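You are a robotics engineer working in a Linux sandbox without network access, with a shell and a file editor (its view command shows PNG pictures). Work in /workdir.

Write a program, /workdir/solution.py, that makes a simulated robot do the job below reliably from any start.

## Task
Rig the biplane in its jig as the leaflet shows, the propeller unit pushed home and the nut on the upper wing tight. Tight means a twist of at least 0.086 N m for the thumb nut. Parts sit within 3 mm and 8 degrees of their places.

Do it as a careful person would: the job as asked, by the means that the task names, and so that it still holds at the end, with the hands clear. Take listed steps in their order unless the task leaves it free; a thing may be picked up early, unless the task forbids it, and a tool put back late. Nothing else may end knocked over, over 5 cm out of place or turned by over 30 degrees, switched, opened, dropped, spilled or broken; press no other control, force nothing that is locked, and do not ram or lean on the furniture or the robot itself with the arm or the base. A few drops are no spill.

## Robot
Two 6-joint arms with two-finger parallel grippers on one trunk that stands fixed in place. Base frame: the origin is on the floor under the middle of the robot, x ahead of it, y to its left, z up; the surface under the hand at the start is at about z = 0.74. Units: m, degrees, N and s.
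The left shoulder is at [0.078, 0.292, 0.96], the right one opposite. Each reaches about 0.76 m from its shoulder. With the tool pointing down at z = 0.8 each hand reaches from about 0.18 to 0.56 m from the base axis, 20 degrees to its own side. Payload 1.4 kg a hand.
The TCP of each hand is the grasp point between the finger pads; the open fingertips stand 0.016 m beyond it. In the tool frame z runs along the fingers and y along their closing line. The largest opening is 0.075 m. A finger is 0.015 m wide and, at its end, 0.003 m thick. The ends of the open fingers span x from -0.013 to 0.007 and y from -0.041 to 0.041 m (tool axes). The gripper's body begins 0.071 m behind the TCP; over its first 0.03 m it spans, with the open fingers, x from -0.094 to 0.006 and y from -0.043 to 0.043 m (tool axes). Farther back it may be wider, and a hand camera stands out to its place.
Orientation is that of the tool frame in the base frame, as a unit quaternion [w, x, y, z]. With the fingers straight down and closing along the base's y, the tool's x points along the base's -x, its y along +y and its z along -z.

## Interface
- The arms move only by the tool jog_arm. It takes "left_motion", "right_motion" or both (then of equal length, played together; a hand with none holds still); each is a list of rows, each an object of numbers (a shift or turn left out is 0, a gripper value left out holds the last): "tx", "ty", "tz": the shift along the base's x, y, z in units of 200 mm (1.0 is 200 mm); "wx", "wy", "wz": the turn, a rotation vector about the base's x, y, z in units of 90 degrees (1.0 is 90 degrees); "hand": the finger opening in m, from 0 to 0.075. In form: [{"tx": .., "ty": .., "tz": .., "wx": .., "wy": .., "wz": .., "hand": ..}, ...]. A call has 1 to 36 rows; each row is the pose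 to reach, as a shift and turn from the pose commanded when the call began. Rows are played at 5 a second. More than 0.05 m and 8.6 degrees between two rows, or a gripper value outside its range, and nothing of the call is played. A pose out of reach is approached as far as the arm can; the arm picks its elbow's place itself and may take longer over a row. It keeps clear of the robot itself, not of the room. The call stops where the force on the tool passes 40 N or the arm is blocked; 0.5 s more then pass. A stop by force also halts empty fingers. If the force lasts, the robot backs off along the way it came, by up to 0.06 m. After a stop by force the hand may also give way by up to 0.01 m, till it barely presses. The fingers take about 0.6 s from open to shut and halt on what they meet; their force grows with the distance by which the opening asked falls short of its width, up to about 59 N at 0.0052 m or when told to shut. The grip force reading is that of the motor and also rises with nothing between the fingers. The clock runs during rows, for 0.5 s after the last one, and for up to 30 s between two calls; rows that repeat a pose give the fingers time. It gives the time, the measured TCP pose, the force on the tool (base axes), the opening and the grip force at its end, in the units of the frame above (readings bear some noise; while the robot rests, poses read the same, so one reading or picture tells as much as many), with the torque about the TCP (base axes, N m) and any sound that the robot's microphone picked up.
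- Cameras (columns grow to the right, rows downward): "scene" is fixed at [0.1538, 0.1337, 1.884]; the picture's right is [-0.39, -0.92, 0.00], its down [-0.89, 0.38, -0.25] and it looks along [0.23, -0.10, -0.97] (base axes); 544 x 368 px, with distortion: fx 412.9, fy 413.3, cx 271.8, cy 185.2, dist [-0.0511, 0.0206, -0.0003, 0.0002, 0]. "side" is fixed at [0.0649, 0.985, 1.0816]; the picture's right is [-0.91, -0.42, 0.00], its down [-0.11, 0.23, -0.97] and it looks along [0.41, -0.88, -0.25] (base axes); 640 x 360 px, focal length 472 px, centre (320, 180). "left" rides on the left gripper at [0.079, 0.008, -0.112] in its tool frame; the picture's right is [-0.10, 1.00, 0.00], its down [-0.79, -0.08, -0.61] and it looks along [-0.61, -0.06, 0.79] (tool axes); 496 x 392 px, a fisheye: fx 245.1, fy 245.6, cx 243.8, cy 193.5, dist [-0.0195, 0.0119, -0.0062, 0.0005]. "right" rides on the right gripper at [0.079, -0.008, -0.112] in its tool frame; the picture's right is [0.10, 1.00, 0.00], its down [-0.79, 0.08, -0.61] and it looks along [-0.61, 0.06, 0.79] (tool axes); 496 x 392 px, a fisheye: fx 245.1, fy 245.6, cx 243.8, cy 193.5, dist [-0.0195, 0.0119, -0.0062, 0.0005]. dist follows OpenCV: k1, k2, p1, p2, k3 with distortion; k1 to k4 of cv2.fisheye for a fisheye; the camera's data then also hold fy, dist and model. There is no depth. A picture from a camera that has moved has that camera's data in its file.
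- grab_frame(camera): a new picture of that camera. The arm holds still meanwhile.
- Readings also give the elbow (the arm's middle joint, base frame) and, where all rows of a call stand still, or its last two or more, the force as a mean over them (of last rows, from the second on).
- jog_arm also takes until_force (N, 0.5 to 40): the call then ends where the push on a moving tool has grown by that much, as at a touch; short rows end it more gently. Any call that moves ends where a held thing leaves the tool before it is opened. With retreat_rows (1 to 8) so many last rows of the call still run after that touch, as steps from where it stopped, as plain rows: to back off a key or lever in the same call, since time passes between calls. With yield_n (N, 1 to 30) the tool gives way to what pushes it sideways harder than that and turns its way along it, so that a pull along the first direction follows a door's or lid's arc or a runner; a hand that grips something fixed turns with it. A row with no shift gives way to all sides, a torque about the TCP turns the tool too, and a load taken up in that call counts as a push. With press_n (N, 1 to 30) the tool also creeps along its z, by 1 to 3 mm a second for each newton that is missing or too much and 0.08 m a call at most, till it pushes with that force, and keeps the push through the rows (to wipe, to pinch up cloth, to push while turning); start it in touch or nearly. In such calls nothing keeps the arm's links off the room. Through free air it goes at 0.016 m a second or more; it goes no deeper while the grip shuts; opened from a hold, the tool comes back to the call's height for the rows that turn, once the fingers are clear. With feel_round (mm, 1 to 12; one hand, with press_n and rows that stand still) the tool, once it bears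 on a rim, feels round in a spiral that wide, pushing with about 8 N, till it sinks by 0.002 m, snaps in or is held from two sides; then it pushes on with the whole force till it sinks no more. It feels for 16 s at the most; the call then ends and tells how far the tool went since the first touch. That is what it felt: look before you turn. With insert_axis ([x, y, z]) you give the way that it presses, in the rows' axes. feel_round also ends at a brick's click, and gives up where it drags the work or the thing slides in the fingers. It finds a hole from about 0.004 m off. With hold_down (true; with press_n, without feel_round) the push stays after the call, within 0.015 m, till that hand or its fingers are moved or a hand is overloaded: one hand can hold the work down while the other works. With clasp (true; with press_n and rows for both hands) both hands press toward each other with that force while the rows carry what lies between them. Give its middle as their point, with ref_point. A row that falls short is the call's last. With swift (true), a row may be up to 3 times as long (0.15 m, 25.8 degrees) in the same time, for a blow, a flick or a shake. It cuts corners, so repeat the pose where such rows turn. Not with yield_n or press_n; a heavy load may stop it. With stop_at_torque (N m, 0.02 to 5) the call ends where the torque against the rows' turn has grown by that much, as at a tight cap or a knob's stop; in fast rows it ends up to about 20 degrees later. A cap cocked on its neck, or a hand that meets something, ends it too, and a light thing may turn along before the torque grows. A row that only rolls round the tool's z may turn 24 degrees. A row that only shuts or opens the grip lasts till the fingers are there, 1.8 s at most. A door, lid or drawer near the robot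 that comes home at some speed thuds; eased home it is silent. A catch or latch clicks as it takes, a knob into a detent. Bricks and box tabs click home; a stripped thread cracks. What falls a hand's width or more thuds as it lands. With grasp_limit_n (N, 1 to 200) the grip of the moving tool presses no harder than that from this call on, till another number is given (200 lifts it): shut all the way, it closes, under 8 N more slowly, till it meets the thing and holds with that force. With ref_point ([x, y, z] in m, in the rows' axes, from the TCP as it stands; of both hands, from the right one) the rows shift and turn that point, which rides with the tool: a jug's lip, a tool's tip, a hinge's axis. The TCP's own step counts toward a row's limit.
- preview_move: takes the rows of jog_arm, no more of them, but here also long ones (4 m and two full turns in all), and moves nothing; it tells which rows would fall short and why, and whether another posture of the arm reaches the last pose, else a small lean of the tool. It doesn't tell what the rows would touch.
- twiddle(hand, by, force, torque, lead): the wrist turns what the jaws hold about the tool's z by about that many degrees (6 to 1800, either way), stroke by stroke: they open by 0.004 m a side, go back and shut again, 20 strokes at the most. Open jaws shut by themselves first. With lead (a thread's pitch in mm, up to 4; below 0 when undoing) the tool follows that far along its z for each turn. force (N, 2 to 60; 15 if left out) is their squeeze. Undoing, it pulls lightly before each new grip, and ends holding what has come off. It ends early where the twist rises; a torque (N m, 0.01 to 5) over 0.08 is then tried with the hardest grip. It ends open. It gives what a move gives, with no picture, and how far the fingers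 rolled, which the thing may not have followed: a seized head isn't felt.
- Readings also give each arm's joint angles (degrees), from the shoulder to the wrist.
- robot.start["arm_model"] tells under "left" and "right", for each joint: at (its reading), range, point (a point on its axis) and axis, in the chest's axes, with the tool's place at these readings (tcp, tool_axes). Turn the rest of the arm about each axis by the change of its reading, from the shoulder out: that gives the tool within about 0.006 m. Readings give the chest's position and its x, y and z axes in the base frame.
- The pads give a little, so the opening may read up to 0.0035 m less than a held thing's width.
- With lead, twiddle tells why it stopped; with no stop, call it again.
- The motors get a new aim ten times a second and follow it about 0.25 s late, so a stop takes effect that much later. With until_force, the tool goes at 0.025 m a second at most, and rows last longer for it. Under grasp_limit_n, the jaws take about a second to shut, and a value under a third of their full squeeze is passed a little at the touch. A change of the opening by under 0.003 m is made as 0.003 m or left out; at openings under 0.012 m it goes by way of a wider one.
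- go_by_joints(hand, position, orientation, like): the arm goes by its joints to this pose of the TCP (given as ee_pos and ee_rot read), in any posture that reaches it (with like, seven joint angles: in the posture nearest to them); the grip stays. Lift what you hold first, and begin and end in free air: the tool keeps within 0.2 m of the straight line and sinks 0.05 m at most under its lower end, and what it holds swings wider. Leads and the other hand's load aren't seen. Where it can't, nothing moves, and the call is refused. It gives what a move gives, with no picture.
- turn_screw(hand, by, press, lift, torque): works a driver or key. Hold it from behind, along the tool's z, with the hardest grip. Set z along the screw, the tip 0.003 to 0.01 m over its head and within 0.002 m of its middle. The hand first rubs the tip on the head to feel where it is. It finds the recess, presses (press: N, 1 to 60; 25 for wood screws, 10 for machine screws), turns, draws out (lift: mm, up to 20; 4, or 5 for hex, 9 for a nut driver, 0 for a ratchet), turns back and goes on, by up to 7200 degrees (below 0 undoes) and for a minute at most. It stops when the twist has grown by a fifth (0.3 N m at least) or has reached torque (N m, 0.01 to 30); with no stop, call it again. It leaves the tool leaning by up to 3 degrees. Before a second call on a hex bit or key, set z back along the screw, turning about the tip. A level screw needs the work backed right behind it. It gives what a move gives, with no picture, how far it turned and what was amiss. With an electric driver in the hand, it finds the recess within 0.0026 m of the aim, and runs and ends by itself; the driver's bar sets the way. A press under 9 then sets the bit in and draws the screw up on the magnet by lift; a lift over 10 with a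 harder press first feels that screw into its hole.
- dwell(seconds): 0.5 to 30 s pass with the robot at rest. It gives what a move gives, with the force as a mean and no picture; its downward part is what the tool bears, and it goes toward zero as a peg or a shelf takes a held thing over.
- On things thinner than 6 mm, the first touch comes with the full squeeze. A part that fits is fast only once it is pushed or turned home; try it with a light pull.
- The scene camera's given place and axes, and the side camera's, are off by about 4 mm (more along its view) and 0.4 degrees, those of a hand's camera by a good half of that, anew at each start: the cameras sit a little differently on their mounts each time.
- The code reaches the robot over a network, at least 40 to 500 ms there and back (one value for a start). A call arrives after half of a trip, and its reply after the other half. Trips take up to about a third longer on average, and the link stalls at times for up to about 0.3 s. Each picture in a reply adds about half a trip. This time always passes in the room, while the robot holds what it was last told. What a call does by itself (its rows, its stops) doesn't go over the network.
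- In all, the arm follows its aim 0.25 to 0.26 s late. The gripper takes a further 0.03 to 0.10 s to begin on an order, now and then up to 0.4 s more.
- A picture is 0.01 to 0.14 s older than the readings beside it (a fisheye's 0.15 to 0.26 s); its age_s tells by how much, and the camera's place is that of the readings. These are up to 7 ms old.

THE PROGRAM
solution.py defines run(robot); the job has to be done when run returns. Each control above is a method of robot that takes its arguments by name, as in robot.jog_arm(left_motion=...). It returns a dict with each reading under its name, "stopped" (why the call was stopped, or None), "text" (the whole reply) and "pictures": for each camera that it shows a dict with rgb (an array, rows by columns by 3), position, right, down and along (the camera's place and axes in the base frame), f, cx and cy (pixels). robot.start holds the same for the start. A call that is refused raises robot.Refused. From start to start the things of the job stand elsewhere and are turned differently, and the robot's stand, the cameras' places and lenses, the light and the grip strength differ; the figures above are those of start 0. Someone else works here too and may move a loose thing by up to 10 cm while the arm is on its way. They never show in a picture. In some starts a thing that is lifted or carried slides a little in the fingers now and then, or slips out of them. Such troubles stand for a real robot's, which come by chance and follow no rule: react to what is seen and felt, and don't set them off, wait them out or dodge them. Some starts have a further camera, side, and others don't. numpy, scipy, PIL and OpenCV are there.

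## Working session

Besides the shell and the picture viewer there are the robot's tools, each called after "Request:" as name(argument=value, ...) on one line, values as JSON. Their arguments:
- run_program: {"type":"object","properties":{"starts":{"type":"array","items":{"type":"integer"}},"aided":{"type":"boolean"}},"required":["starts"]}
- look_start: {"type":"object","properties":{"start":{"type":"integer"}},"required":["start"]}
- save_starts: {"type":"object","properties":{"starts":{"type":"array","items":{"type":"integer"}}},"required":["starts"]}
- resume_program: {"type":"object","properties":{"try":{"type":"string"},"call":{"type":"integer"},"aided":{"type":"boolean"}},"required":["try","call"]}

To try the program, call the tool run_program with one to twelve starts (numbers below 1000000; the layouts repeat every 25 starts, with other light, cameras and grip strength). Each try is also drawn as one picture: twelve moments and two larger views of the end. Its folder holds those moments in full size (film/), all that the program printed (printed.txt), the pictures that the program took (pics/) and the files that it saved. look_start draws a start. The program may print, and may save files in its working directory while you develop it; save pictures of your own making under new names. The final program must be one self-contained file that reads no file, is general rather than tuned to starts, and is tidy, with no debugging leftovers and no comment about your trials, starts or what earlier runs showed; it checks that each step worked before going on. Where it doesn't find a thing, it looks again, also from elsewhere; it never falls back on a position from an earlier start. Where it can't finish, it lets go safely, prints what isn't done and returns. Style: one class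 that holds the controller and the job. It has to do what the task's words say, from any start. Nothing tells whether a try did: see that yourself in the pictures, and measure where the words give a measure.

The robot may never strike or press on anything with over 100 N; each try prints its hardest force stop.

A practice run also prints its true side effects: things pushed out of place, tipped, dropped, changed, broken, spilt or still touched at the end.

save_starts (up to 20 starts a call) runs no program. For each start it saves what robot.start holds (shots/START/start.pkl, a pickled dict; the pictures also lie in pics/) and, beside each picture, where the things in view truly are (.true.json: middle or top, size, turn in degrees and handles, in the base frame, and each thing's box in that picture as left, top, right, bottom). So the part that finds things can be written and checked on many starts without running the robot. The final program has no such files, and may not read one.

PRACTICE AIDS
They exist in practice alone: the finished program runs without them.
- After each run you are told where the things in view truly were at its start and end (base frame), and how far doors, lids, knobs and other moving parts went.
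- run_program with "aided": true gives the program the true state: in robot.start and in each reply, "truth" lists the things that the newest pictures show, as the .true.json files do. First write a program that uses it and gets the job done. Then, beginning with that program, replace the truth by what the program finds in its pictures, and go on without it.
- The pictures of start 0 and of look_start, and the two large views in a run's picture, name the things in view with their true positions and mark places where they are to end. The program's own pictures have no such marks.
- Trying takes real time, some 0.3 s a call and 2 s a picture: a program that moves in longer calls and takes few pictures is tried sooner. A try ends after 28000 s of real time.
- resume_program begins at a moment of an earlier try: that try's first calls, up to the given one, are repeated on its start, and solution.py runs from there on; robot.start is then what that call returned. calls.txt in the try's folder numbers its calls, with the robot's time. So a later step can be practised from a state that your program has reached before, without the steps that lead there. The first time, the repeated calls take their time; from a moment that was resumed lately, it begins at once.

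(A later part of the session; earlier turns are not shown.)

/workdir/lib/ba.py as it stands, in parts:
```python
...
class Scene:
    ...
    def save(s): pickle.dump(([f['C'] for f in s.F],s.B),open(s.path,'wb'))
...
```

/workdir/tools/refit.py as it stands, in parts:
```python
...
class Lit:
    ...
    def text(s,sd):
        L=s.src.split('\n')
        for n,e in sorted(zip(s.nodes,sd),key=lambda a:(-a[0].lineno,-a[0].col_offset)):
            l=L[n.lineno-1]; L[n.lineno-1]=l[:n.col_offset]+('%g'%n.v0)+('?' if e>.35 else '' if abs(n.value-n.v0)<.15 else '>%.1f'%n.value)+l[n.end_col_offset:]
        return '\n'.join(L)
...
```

```bash
cd /workdir; cat src/g_hold.py
```

```text
    # ---- fine moves

    def slide(self, hand, goal, pace=0.3):
        """Takes the tool to a pose in a straight line."""
        start = self.where(hand + " tool")
        way = difference(goal, start)
        shares = np.linspace(0, 1, int(norm(way[:3]) / 0.01) + 2)[1:]
        tools = shifted(np.tile(start, (len(shares), 1, 1)), shares[:, None] * way)
        return self.glide(hand, [self.nearest(hand, tool) for tool in tools], pace)

    def nearest(self, hand, tool):
        """The posture within the joints' ranges that brings the tool nearest to a pose, rather turned than shifted."""
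        q, start = self.reach(hand, tool), np.clip(self.arms[hand].q, JOINT_LOW, JOINT_HIGH)
        if joint_room(q) > 0:
            return q
        return least_squares(lambda q: difference(tool, self.frames(hand, q)[6]) / six(1, 0.6), start, bounds=(JOINT_LOW, JOINT_HIGH), max_nfev=30).x

    def nudge(self, hand, step):
        """Moves joints a little, each by a short pulse beyond its friction, and learns how strong that has to be."""
        arm, ways = self.arms[hand], np.sign(step)
        before, side = arm.q, ((ways > 0).astype(int), np.arange(6))
        self.send(hand, [before + ways * arm.pulses[side] + step / PULSE_GAIN, before + step + arm.bias])
        moved = (arm.q - before) * ways
        change = 0.4 * (np.abs(step) - moved) / PULSE_GAIN + 0.15 * DEG * (moved < 0.04 * DEG)
        arm.pulses[side] = np.clip(arm.pulses[side] + np.abs(ways) * change, 0.5 * PULSE, 1.7 * PULSE)
        self.learn_creep(hand, (arm.q - before) * (step == 0))

    def correct(self, hand, goal, weights, tolerance, joints=range(6)):
        """Nudges the joints that promise most, unless the tool is at a pose already.  The weights rate a motion about the origin."""
        arm, frames = self.arms[hand], self.frames(hand)
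        miss = weights @ lever(-frames[6, :3, 3]) @ difference(goal, frames[6])
        if norm(miss) < tolerance:
            return True
        slopes, choices = weights @ screws(frames), []
        sizes = (slopes**2).sum(0)
        for used in np.array(list(itertools.product(*((0, 1) if j in joints else (0,) for j in range(6))))[1:]):
            part = slopes * used
            step = np.linalg.solve(part.T @ part + np.diag(0.03 * sizes + 1e-7), part.T @ miss)
            choices.append((norm(miss - slopes @ step)**2 + sizes @ (used * SCATTER**2 + 0.03 * step**2), step))
        step = min(choices, key=lambda choice: choice[0])[1]
        if np.abs(step).max() > 0.9 * DEG or step[1]:
            self.glide(hand, [arm.q + step], 0.3)
        else:
            self.nudge(hand, step)
        return False

    def settle(self, hand, goal, tolerance):
        """Takes the tool to a pose in a straight line and corrects what is left."""
        self.slide(hand, goal)
        weights = np.diag([1, 1, 1, 0.03, 0.03, 0.03]) @ lever(goal[:3, 3])
        return any(self.correct(hand, goal, weights, tolerance) for _ in range(5))

    # ---- choosing grips

    def grips(self, name, u):
        """Ways to hold a part, made from numbers between -1 and 1: the tool's poses in the part's frame, and what speaks against them."""
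        sites = PARTS[name].sites
        centre, spread, yaw, count, width, slant, cost, roll = (np.array(column, float)[pick(u[:, 0], len(sites))] for column in zip(*sites))
        centre, depth, tilt = (centre + u[:, 1:4] * spread) * MM, 4.5 + 8.5 * u[:, 4], u[:, 5] * slant
        aligned = turned(Z, (yaw + 360 * pick(u[:, 6], count) / count) * DEG) @ turned(X, roll * DEG) @ turned(Y, np.pi * (1 + u[:, 7]))
        turn, axis = turned(Y, tilt * DEG) @ aligned, aligned[:, :3, 1]
        tool = pose(centre) @ turn @ pose(np.c_[2 - 0.15 * depth + 3 * u[:, 8], 0 * depth, -depth] * MM)
        tip = depth + np.abs((turn[:, :3, 2] * axis).sum(1)) * width / 2
        cost = cost + 0.5 * (u[:, 1:4]**2 * (spread > 0)).sum(1) + (tilt / 9)**2 + (np.maximum(tip - 7, 0) / 4)**2 + 0.5 * u[:, 8]**2
        return Bag(tool=tool, centre=centre, axis=axis, width=width * MM, cost=np.where(tip < 13.5, cost, np.inf))

    def graspable(self, name, grips):
        """Which grips touch their part with the pads alone, with the jaws shut on it or open, and don't reach far over a sheet."""
        drawn = apply(grips.tool @ pose(-0.027 * Z), self.pieces[0].shape.skin * (X + Z))
        good = (grips.width > 5 * MM) | ~touches(self.shapes[name], drawn, 0).any(1)
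        for piece in self.pieces:
            margin = 0.3 * piece.shape.spacing
            for extra in (margin + 0.8 * MM, 0.009)[:1 + abs(piece.jaw)] if piece.link == 6 else ():
                places = grips.tool[good] @ pose(np.multiply.outer(piece.jaw * (grips.width[good] / 2 + extra), Y))
                good[good] = ~touches(self.shapes[name], apply(places, piece.shape.skin), margin).any(1)
        return good

    def may_do(self, tools, widths, hands, terrain):
        """A quick test of poses of the tool: which are in reach of their hands and keep the gripper's corners off the terrain."""
        good = tools[:, 2, 2] < 0.3
        for piece in (piece for piece in self.pieces if piece.link == 6):
            corners = piece.shape.corners + np.multiply.outer(piece.jaw * (widths[good, None] / 2 + 0.008), Y)
            points = corners @ tools[good, :3, :3].swapaxes(1, 2) + tools[good, None, :3, 3]
            good[good] = (points[..., 2] > height_at(terrain, points) - 0.5 * MM).all(1)
        for h, hand in enumerate(HANDS):
            k = good & (hands == h)
            good[k] = joint_room(self.reach(hand, tools[k])) > 0
        return good

    def rate(self, hand, tools, widths, end):
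        """What speaks against having the tool at these poses at one end of a carry; 100 or more where it can't be done."""
        q, backed, risen = (self.reach(hand, t) for t in (tools, tools @ pose(-0.03 * Z), pose(end.rise) @ tools))
        room = np.minimum(leeway(q), leeway(risen))
        cost = end.care * (np.clip(9 - room / DEG, 0, 9) / 3)**2 + 1.5 * (1 + tools[:, 2, 2]) + 3
        free = np.minimum(room, joint_room(backed)) > 0
        free[free] = self.fits(hand, q[free], end.terrain, -6 * MM, widths[free], False)
        cost += 10 * ~free
        for extra in (0, 0.016):
            widths = np.minimum(widths + extra, OPEN)
            free[free] = self.fits(hand, q[free], end.terrain, 1 * MM, widths[free], False, 0.5 * MM)
        for before in (backed, risen)[:1 + (end.rise[2] < 0.01)]:
            free[free] = self.fits(hand, before[free], end.terrain, 3 * MM, widths[free], False)
        cost += 100 * ~free
        for margin, floor in ((3 * MM, 1.7 * MM), (6 * MM, 3 * MM)):
            free[free] = self.fits(hand, q[free], end.terrain, margin, widths[free], False, floor)
            cost -= 1.5 * free
        return cost

    def carries(self, name, hints=(), **ends):
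        """Searches hands and grips that suit the start of a carry, its end or both, at any of their poses.  Gives all found, the best first.

        Hints are the numbers of carries that are known to suit the end."""
        shape, (axis, count, flips) = self.shapes[name], PARTS[name].symmetry
        pairs, idle = max([len(side.places) for side in ends.values()] + [1]), np.array([load in (None, name) for load in self.held()])
        u, found = self.rng.uniform(-1, 1, (25000, 19)), None
        if len(hints):
            u[:1500] = np.where(np.isin(np.arange(19), (10, 11, 12, 13, 14, 15)), u[:1500], self.rng.choice(hints, 1500))
        for spread in (0.3, 0.2, 0.15, 0.1, 0.06, 0):
            c = self.grips(name, u)
            c.u, c.hand, c.pair, c.twin = u, pick(u[:, 9], 2), pick(u[:, 10], pairs), turned(axis, 2 * np.pi * pick(u[:, 11], count) / count)
            if flips:
                flipped = turned(X, np.pi * pick(u[:, 12], 2) * (abs(self.where(name)[2, 2]) < 0.9))
                c.twin = pose(shape.middle) @ c.twin @ flipped @ pose(-shape.middle)
            c.start, c.end = np.tile(self.where(name), (len(u), 1, 1)), self.target(name) @ c.twin
            c = subset(c, np.isfinite(c.cost) & idle[c.hand])
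            for key, side in ends.items():
                places = side.places[c.pair % len(side.places)] @ (c.twin if key == "end" else np.eye(4))
                tilt = c.u[:, 16:19] if key == "end" else c.u[:, 13:16]
                askew = shifted(places @ pose(c.centre), np.c_[0 * tilt, tilt**3 * side.slack * DEG]) @ pose(-c.centre)
                if key == "end":
                    askew[:, 2, 3] += apply(places, shape.corners)[..., 2].min(1) - apply(askew, shape.corners)[..., 2].min(1)
                vars(c)[key], c.cost = askew, c.cost + 3 * (tilt**6).sum(1) * (side.slack > 0)
                c = subset(c, self.may_do(askew @ c.tool, c.width, c.hand, side.terrain))
            c = subset(c, slice(3000 if found is None and len(ends) < 2 else 1000))
            c = subset(c, self.graspable(name, c))
            for (h, hand), (key, side) in itertools.product(enumerate(HANDS), ends.items()):
                k = c.hand == h
                c.cost[k] += self.rate(hand, vars(c)[key][k] @ c.tool[k], c.width[k], side)
            found = c if found is None else joined(c, found)
            found = subset(found, np.argsort(found.cost))
            if (found.cost < 2).sum() > 15 * np.sqrt(pairs):
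                break
            u = self.rng.uniform(-1, 1, (6000 if (found.cost < 100).any() else 50000, 19))
            if len(found.cost):
                elite = found.u[np.argsort(found.cost + self.rng.uniform(0, 20 * spread, len(found.cost)))[:80]]
                mutants = np.clip(self.rng.choice(elite, 5000) + spread * self.rng.normal(size=(5000, 19)) * self.rng.random((5000, 1)) * 1.5, -1, 1)
                u[:5000] = np.where(self.rng.random(mutants.shape) < 0.05 + 0.5 * (np.arange(19) == 10), u[:5000], mutants)
        return subset(found, found.cost < 100)

    def varied(self, grips, count):
        """Some of the better grips of each hand, unlike each other."""
        cells = np.c_[grips.hand, grips.tool[:, :3, 2] / 0.2, grips.tool[:, :3, 0], grips.tool[:, :3, 3] / 0.008]
        grips = subset(grips, np.unique(np.rint(cells), axis=0, return_index=True)[1])
        order = np.argsort(grips.cost + self.rng.uniform(0, 3, len(grips.cost)))
        return subset(grips, np.concatenate([order[grips.hand[order] == h][:count] for h in (0, 1)]))

    def passes(self, givers, takers):
        """What speaks against passing a part from each of some grips to each of some others, mostly how near the grippers come."""
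        def skins(grips):
            return np.concatenate([apply(grips.tool @ pose(np.multiply.outer(piece.jaw * (grips.width / 2 + extra), Y)), piece.shape.skin[::2])
                                   for piece in self.pieces if piece.link == 6 for extra in (0, 0.008)[:1 + abs(piece.jaw)]], 1)

        facing = -givers.tool[:, :3, 2] @ takers.tool[:, :3, 2].T
        gaps, others = 0.02 * ((givers.hand[:, None] != takers.hand) & (-0.3 < facing) & (facing < 0.72)), skins(takers)
        for row, points in zip(gaps, skins(givers)):
            tree = cKDTree(points)
            for some in (slice(None, None, 12), slice(None)):
                k = row > 0.008
                row[k] = np.minimum(tree.query(others[k, some], distance_upper_bound=0.02)[0], 0.02).min(1)
        return np.where(gaps > 0.008, PASS + ((0.02 - gaps) / 0.006)**2 + 5 * np.maximum(facing - 0.4, 0), np.inf)

    def meeting(self, carry):
        """A posture in which one hand can offer its part to the other for some grip, if there is one."""
        n, terrain, taker = 12000, self.terrain(), HANDS[carry.hand]
        giver, turns = OTHER[taker], Rotation.from_quat(self.rng.normal(size=(n, 4))).as_rotvec()
        places = self.where("jig") @ pose(self.rng.uniform((-0.11, -0.24, 0.1), (0.06, 0.24, 0.26), (n, 3)), turns)
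        q = [self.reach(hand, tools @ pose(-back * Z))
             for hand, tools in ((giver, self.tool_for(giver, places)), (taker, places @ carry.tool)) for back in (0, 0.03)]
        room = np.min([leeway(postures) for postures in q], 0)
        costs = (np.maximum(20 - room / DEG, 0) / 4)**2 + 10 * places[:, 2, 3] + 20 * height_at(terrain, places[:, :3, 3], 0.03)
        k = np.flatnonzero(room > 6 * DEG)
        k = k[np.argsort(costs[k])][:80]
        k = k[self.fits(giver, q[0][k], terrain, 0.02) & self.fits(giver, q[1][k], terrain, 0.02) & self.fits(taker, q[3][k], terrain, 0.02)]
        return next((q[0][i] for i in k[:8] if self.apart(taker, q[3][[i]], 0.012, q[0][i], min(carry.width + 0.016, OPEN))[0]), None)

    def relay(self, name, start, end):
        """Plans to pass a part from hand to hand, once or twice, till the grip suits its seat.  Gives the next step, if any."""
        lasts, middles = self.varied(self.carries(name, end=end), 50), self.varied(self.carries(name), 200)
        middles.cost += (self.passes(middles, lasts) + lasts.cost).min(1, initial=np.inf)
        onward, giver = joined(lasts, middles), self.holder(name)
        if not giver:
            firsts = self.varied(self.carries(name, start=start), 60)
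            totals = firsts.cost + (self.passes(firsts, onward) + onward.cost).min(1, initial=np.inf)
            return [Bag(**vars(subset(firsts, i)), total=totals[i], goal="hand") for i in np.argsort(totals)[:1] if totals[i] < 100]
        held = Bag(hand=np.array([HANDS.index(giver)]), width=np.array([self.arms[giver].width]), tool=self.tool_for(giver, pose())[None])
        totals = self.passes(held, onward)[0] + onward.cost
        for i in np.argsort(totals)[:min((totals < 100).sum(), 60)]:
            carry = Bag(**vars(subset(onward, i)), total=totals[i], goal="seat" if i < len(lasts.cost) else "hand")
            carry.meeting = self.meeting(carry)
            if carry.meeting is not None:
                return [carry]
        return []

    def stopovers(self, name, terrain):
        """Places where a part can wait for another grip, no more than a quarter turn from how it lies now."""
        top, *others = PARTS[name].ups
        rightness = self.where(name)[2, :3] @ top
        sides = [up for up in others if abs(np.dot(up, top)) < 0.5 and rightness < 0.5]
        ups = sides if sides and rightness < -0.5 else [top] + sides
        return np.concatenate([self.spots(name, terrain, up)[:60 // len(ups)] for up in ups])

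    def spots(self, name, terrain, up):
        """Free places on the bench or the rack where a part can lie with some side up."""
        n, shape, standing = 4000, self.shapes[name], upright(up)
        points = apply(standing, shape.skin)
        feet = points[points[:, 2] < points[:, 2].min() + 1.5 * MM]
        spots = self.rng.uniform((-0.14, -0.45, 0), (0.2, 0.3, 0), (n, 3)) - points[:, 2].min() * Z
        places = self.where("jig") @ pose(spots, self.rng.uniform(-np.pi, np.pi, (n, 1)) * Z)
        soles, level = apply(places, feet), self.where("bench")[2, 3]
        around = np.stack([height_at(terrain, soles + 0.007 * step) for step in (X, -X, Y, -Y)], -1) - level
< truncated lines 222-426 >
...ots, ratio=np.abs(ratios), away=away, room=np.where(under, 0.019, 0.003))

    def guard(self, hand, name, most):
        """Keeps the plane from tipping by more than so much when a part is pushed in, with the hand's camera on the seat.
        Gives the shift that ends this, if it can be done."""
        stops, on, other, terrain = self.stops(name), SEATS[name].on, OTHER[hand], self.terrain()

        def tools(k, lifts):
            return self.where(on) @ pose(lifts[k, None] * stops.away[k]) @ stops.tool[k]

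        q, near, far = (self.reach(hand, tools(slice(None), lifts)) for lifts in (0 * stops.room, stops.room, stops.room + 0.012))
        k = np.flatnonzero(np.minimum(joint_room(q), joint_room(far)) > 5 * DEG)
        k = k[self.fits(hand, near[k], terrain, 5 * MM, 0, floor=2 * MM)]
        candidates = k[self.fits(hand, q[k], self.terrain(*PLANE), 5 * MM, 0)]
        for gap in (0.018, 0.012, 0.007):
            k = candidates
            for postures, other_q in ((q, None), (far, None), (q, self.reach(other, self.aim(other, 0)))):
                k = k[self.apart(hand, postures[k], gap, other_q, 0)]
            if len(k) > 8:
                break
        twists = screws(self.frames(hand, q[k]))
        levers = twists[:, 2] + np.cross(twists[:, 3:].swapaxes(1, 2), apply(self.where(on), stops.spot[k])[:, None])[..., 2]
        gives = stops.ratio[k] * (1.3 * MM + 2.5 * stops.ratio[k] * (levers**2 / STIFFNESS).sum(1))
        firm = np.argsort(gives * self.rng.uniform(1, 2.5, len(k)))
        firm = firm[gives[firm] < most][:40]
        costs = self.doubts_from(hand, q[k[firm]], self.mouth(name), [name], on) + 0.15 * gives[firm]
        log("guard", len(k), gap, np.sort(costs)[:3] / MM, gives[firm][np.argsort(costs)][:3] / MM)
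        best = next((i for i in k[firm][np.argsort(costs)][:4] if self.travel(hand, far[i], 0)), None)
        if best is None:
            return None
        for lifts, tolerance in ((stops.room + 0.005, 2.5 * MM), (0 * stops.room, 1.2 * MM)):
            self.look(hand)
            self.settle(hand, tools(best, lifts), tolerance)
        log("guarding at", stops.spot[best] / MM, "way", stops.tool[best, :3, 2], mmdeg(difference(self.where(hand + " tool"), tools(best, lifts))))
        return self.where(on)[:3, :3] @ stops.away[best] * (stops.room[best] + 0.012)

    def press(self, name, spot, force):
        """Pushes a part home at a spot of it, with the tips or the back of shut fingers.  Gives whether they could get there."""
        n, terrain, way = 9000, self.terrain(), SEATS[name].way
        faces, leans = self.rng.integers(len(FINGER_FACES), size=n), np.c_[self.rng.uniform(-1, 1, (n, 2)), np.zeros(n)]
        touches, limits = np.array([upright(normal) @ pose(np.multiply(place, -MM)) for place, normal, _ in FINGER_FACES]), np.array([face[2] for face in FINGER_FACES])
        tools = (pose(spot) @ inverse(upright(way)) @ pose(turn=leans * limits[faces, None] * DEG)
                 @ turned(Z, self.rng.uniform(-np.pi, np.pi, n)) @ touches[faces])
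        for hand in (hand for hand in self.nearer(self.middle(name)) if not self.arms[hand].load):
            q, near, far = (self.reach(hand, self.where(name) @ pose(-back * way) @ tools) for back in (0, 0.007, 0.018))
            k = np.flatnonzero(np.minimum(joint_room(q), joint_room(far)) > 6 * DEG)
            k = k[self.fits(hand, near[k], terrain, 2 * MM, 0) & self.fits(hand, far[k], terrain, 7 * MM, 0)]
            k = k[np.argsort(norm(leans[k]) + 1.5 * (faces[k] > 0))][:4]
            best = next((i for i in k if self.clear(hand) and self.travel(hand, far[i], 0)), None)
            if best is None:
                continue
            log("press", hand, faces[best], leans[best], q[best] / DEG)
            for back in (0.012, 0.003):
                self.look(hand)
                self.settle(hand, self.where(name) @ pose(-back * way) @ tools[best], 0.4 * MM + 0.15 * back)
            self.slide(hand, self.seat_of(name) @ pose(1 * MM * way) @ tools[best])
            point, heading = apply(self.where(name), spot), self.seat_of(name)[:3, :3] @ unit(way - 0.1 * Z)
            self.push(hand, point, min(force, 0.03 / (self.levers(hand, point, heading)**2 / STIFFNESS).sum()) * heading)
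            self.relax(hand)
            self.slide(hand, self.seat_of(name) @ pose(-0.018 * way) @ tools[best])
            self.put(name, self.seat_of(name), six(1.5, 2))
            return True
        return False

    def lift(self, hand, shift=0.025 * Z):
        self.slide(hand, pose(shift) @ self.where(hand + " tool"))

    def way_out(self, name):
        """The shifts that get a part clear: bit by bit out of its seat if it is in there, else upward.
        A fuselage that has ridden up goes back over its seat first, or its wheels would lift the wing."""
        seat, axes = SEATS[name], self.seat_of(name)[:3, :3]
        aside, outward = self.gaps(name).mean(0) + self.height(name) * seat.way, -axes @ seat.way
        if norm(aside) > (16 if name == "fuselage" else 6) * MM or abs(self.height(name)) > seat.depth + 1 * MM:
            return [0.025 * Z]
        back = [1.5 * MM * Z - axes @ aside] * int(name == "fuselage" and norm(aside) > 2 * MM)
        return back + [0.005 * outward] * int(np.ceil((seat.depth - self.height(name)) / 0.005)) + [0.01 * outward]

    def draw_out(self, hand):
        """Takes the part in a hand clear.  If it sticks and the plane comes along, puts it back and lets go.  Gives whether it is clear."""
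        name, start = self.arms[hand].load, self.where(hand + " tool")
        mouth, shifts = self.mouth(name), self.way_out(name)
        for shift, total in zip(shifts, np.cumsum(shifts, 0)):
            self.slide(hand, pose(total) @ start)
            if len(shifts) > 1 and PLANE[0] in self.fitted:
                self.loosen(PLANE[0], six(0.5, 0.7))
            self.look(hand)
            log("drawn", name, total / MM, "mouth", (self.mouth(name) - mouth) / MM, "level", self.is_level(1.5 * MM))
            if not self.is_level(1.5 * MM) and (self.mouth(name) - mouth) @ unit(shift) > 2.5 * MM:
                self.slide(hand, start)
                self.let_go(hand, six(1, 1.5))
                return False
        return True

    # ---- fitting

    def aim(self, hand, lift):
        """The pose of the tool that has the part which it holds so far before its seat, as that was while at rest."""
        arm = self.arms[hand]
        return self.tool_for(hand, self.where("jig") @ arm.grip.seat @ pose(-lift * SEATS[arm.load].way) @ arm.grip.end)

    def note_seat(self, hand):
        self.arms[hand].grip.seat = inverse(self.where("jig")) @ self.seat_of(self.arms[hand].load)

    def mouth(self, name):
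        seat = SEATS[name]
        return apply(self.seat_of(name), seat.keys.mean(0) - seat.depth * seat.way)

    def gaps(self, name):
        """How far each of a part's key points is from its place, in the seat's axes."""
        return apply(inverse(self.seat_of(name)) @ self.where(name), SEATS[name].keys) - SEATS[name].keys

    def height(self, name):
        return -self.gaps(name).mean(0) @ SEATS[name].way

    def is_within(self, name, height, aside=2 * MM):
        """Whether a part is in line with its seat and at most so far short of it."""
        gaps, way = self.gaps(name), SEATS[name].way
        return norm(np.cross(gaps, way)).max() < aside and -2 * MM < self.height(name) < height

    def is_home(self, name, slack=1 * MM):
        """Whether a part is as far in its seat as it goes when let go, give or take a slack."""
        seat, tilt = SEATS[name], norm(self.seat_of(name)[:3, 2] - self.where(name)[:3, 2])
        if name == "nut":
            lowest = -1.5 * MM - THREAD * self.turned / THREAD_TURN
            return norm(self.gaps(name)[0, :2]) < 1 * MM + slack and lowest - slack < self.height(name) < seat.rest + slack and tilt < 12 * DEG
        if name == "propeller":
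            return self.is_within(name, seat.gate, 2 * MM + slack) and tilt < 12 * DEG
        return self.is_within(name, seat.rest + slack) and (-self.gaps(name) @ seat.way).max() < seat.rest + 1.4 * slack and tilt < 6.5 * DEG

    def is_level(self, slack=1 * MM):
        """Whether the plane rests in its jig."""
        return all(self.is_home(name, slack) for name in itertools.takewhile(self.fitted.__contains__, PLANE))

    def look_twice(self, hand):
        return [self.look(hand), self.look(OTHER[hand])]

    def entry(self, hand):
        """How the tool moves about the origin when the part in it goes one unit toward its seat by the fewest joints."""
        name, twists = self.arms[hand].load, screws(self.frames(hand))
        way, moves = self.seat_of(name)[:3, :3] @ SEATS[name].way, lever(self.mouth(name)) @ twists
        if SEATS[name].way[2]:
            return twists[:, 1] / (way @ moves[:3, 1])
        return twists[:, [0, 3]] @ np.linalg.solve(moves[:2, [0, 3]], way[:2])

    def line_up(self, hand, depth):
        """Nudges a part, under both cameras, to where its entry leads into a mouth that lies so far before its seat."""
        name = self.arms[hand].load
        seat = SEATS[name]
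        for attempt in range(24):
            shots = self.look_twice(hand)
            upset = not self.is_level() or any(LOCKS.get(other) == name and not self.is_home(other, 1.5 * MM) for other in self.fitted)
            if upset or self.belie(shots, name) or self.belie(shots, seat.on) or self.doubt(name, seat.on) > 3 * MM:
                self.show(name, "ABORT level %d upset %d belied %d %d" % (self.is_level(), upset, self.belie(shots, name), self.belie(shots, seat.on)))
                return False
            self.note_seat(hand)
            way, keys = self.seat_of(name)[:3, :3] @ seat.way, apply(self.where(name), seat.keys)
            moves, entry, tool = np.array([lever(key)[:3] for key in keys]), self.entry(hand), self.where(hand + " tool")
            aside = np.vstack((np.eye(3) - np.outer(way, way)) @ moves) / np.sqrt(len(keys))
            weights = np.vstack([aside, 0.012 * np.eye(6)[3:]]) @ (np.eye(6) - np.outer(entry, way @ moves.mean(0)))
            goal, hover = self.aim(hand, depth), self.height(name) - depth
            self.show(name, "miss %.2f" % (norm(weights @ lever(-tool[:3, 3]) @ difference(goal, tool)) / MM))
            askew = norm(difference(goal, tool)[3:]) > (2.2 + attempt / 2.5) * DEG
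            if seat.way[2] and 7.5 * MM < hover < 17 * MM and not askew:
                before = self.arms[hand].q
                self.swing(hand, self.mouth(name), hover - 6.5 * MM, 0)
                self.relax(hand)
                self.learn_creep(hand, (self.arms[hand].q - before) * np.eye(6)[2])
            elif askew or not 1 * MM < hover < 7.5 * MM:
                self.slide(hand, shifted(goal, lever(goal[:3, 3]) @ entry * -MM * (10 if seat.way[2] and hover > 5 * MM else 4.5)))
            elif self.correct(hand, goal, weights, seat.play * (1 + attempt / 12), (0, 2, 3, 4, 5)):
                return True
        return False

    def watch(self, hand, name):
        """Brings a hand's camera to where it sees a part meet its seat."""
        return any(self.view(hand, self.mouth(name), [name], reference=SEATS[name].on, distances=(far, far + 0.1)) for far in (0.12, 0.22, 0.32))

    def edge_on(self, hand, height):
        """Nudges the part in a hand along its entry till it is only so far short of its seat."""
        name = self.arms[hand].load
        weights = np.diag([1, 1, 0, 0, 0, 0]) @ lever(self.mouth(name))
        for _ in range(int((self.height(name) - height) / (1.5 * MM)) + 2):
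            if self.height(name) > height:
                self.correct(hand, self.aim(hand, max(self.height(name) - 2 * MM, height - 0.5 * MM)), weights, 0, (0, 3))
                self.show(name, "edging")

    def work_in(self, hand, force):
        """Shakes the part in a hand while pushing it toward its seat."""
        name = self.arms[hand].load
        self.push(hand, apply(self.where(name), SEATS[name].keys.mean(0)), force * self.seat_of(name)[:3, :3] @ SEATS[name].way, 1)
        self.relax(hand)
        self.look_twice(hand)
        self.show(name, "shaken")

    def move_in(self, hand, goal):
        self.slide(hand, goal)
        self.look_twice(hand)
        self.show(self.arms[hand].load, "lowered")

    def ease(self, hand, slack):
        """Lets the plane come back if the part in a hand has tipped it by more than a slack.  Gives whether it is level."""
        if not self.is_level(slack):
            self.move_in(hand, self.aim(hand, max(self.height(self.arms[hand].load), 0)))
        return self.is_level(slack)

    def advance(self, hand, depth):
        """Takes the part in a hand gently on through a mouth that lies so far before its seat.  Gives whether it went in."""
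        name, inside = self.arms[hand].load, depth - 2 * MM
        if SEATS[name].way[2]:
            self.swing(hand, self.mouth(name), self.height(name) - inside + 0.5 * MM, 1)
        else:
            self.edge_on(hand, inside - 1.5 * MM)
        self.relax(hand)
        self.look_twice(hand)
        self.show(name, "swung")
        tipped = norm(difference(self.seat_of(name), self.where("jig") @ self.arms[hand].grip.seat)[3:]) > 5.5 * DEG
        if SEATS[name].way[2] and not tipped and not self.is_within(name, inside):
            self.work_in(hand, 1.5)
        return self.is_within(name, inside) or self.is_within(name, inside - 4 * MM, 3 * MM)

    def insert(self, hand, tippy):
        """Takes the part in a hand into its seat, more gently if the plane would tip.  Gives whether it is in far enough to be let go."""
        name = self.arms[hand].load
        seat = SEATS[name]
        for attempt in range(6):
            if attempt:
                self.slide(hand, self.aim(hand, seat.depth + 0.007))
            if self.line_up(hand, seat.depth) and self.advance(hand, seat.depth):
                break
        else:
            return False
        self.checkpoint("entered " + name)
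        for force in (0, 2, 0, 3, 0, 3, 0) if seat.way[2] else (0, 0):
            if self.is_within(name, seat.rest) or self.height(name) > seat.depth - 1 * MM or not self.ease(hand, 3.5 * MM):
                break
            perched = seat.ledge and (-self.gaps(name) @ seat.way).max() > seat.ledge - 2.5 * MM
            if perched and force:
                self.move_in(hand, self.aim(hand, seat.ledge + 2 * MM))
                if self.line_up(hand, seat.ledge):
                    self.advance(hand, seat.ledge)
            elif perched and tippy:
                self.advance(hand, seat.ledge - 1 * MM)
            elif force:
                self.work_in(hand, force)
            elif self.is_level():
                self.move_in(hand, self.aim(hand, seat.short - 0.7 * MM))
        self.ease(hand, 1 * MM)
        return self.is_within(name, seat.gate, 3 * MM)
```

```bash
cd /workdir; cat > /tmp/mont.py <<'E'
import sys,glob,os,re
from PIL import Image,ImageDraw
d,lo,hi,n,out=sys.argv[1],int(sys.argv[2]),int(sys.argv[3]),int(sys.argv[4]),sys.argv[5]
fs=sorted([(int(os.path.basename(f).split('_')[0]),f) for f in glob.glob(d+'/pics/*.png')])
fs=[x for x in fs if lo<=x[0]<=hi]
step=max(len(fs)/n,1)
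fs=[fs[int(i*step)] for i in range(min(n,len(fs)))]
W,H=330,261
cols=6
im=Image.new('RGB',(W*cols,H*((len(fs)+cols-1)//cols)))
for i,(k,f) in enumerate(fs):
    t=Image.open(f).convert('RGB').resize((W,H))
    ImageDraw.Draw(t).text((3,3),os.path.basename(f),fill=(255,255,0))
    im.paste(t,(W*(i%cols),H*(i//cols)))
im.save(out)
E
python3 /tmp/mont.py runs/051_start816 600 1130 36 /tmp/m816.png; python3 /tmp/mont.py runs/051_start811 560 850 36 /tmp/m811.png; head -5 runs/051_start816/calls.txt; ls runs/051_start811/pics | sort -n | tail -2
```

```text
1 2.1 s go_by_joints
2 3.6 s go_by_joints
3 4.0 s grab_frame
4 7.9 s grab_frame
5 9.0 s grab_frame
867_right.json
867_right.png
```

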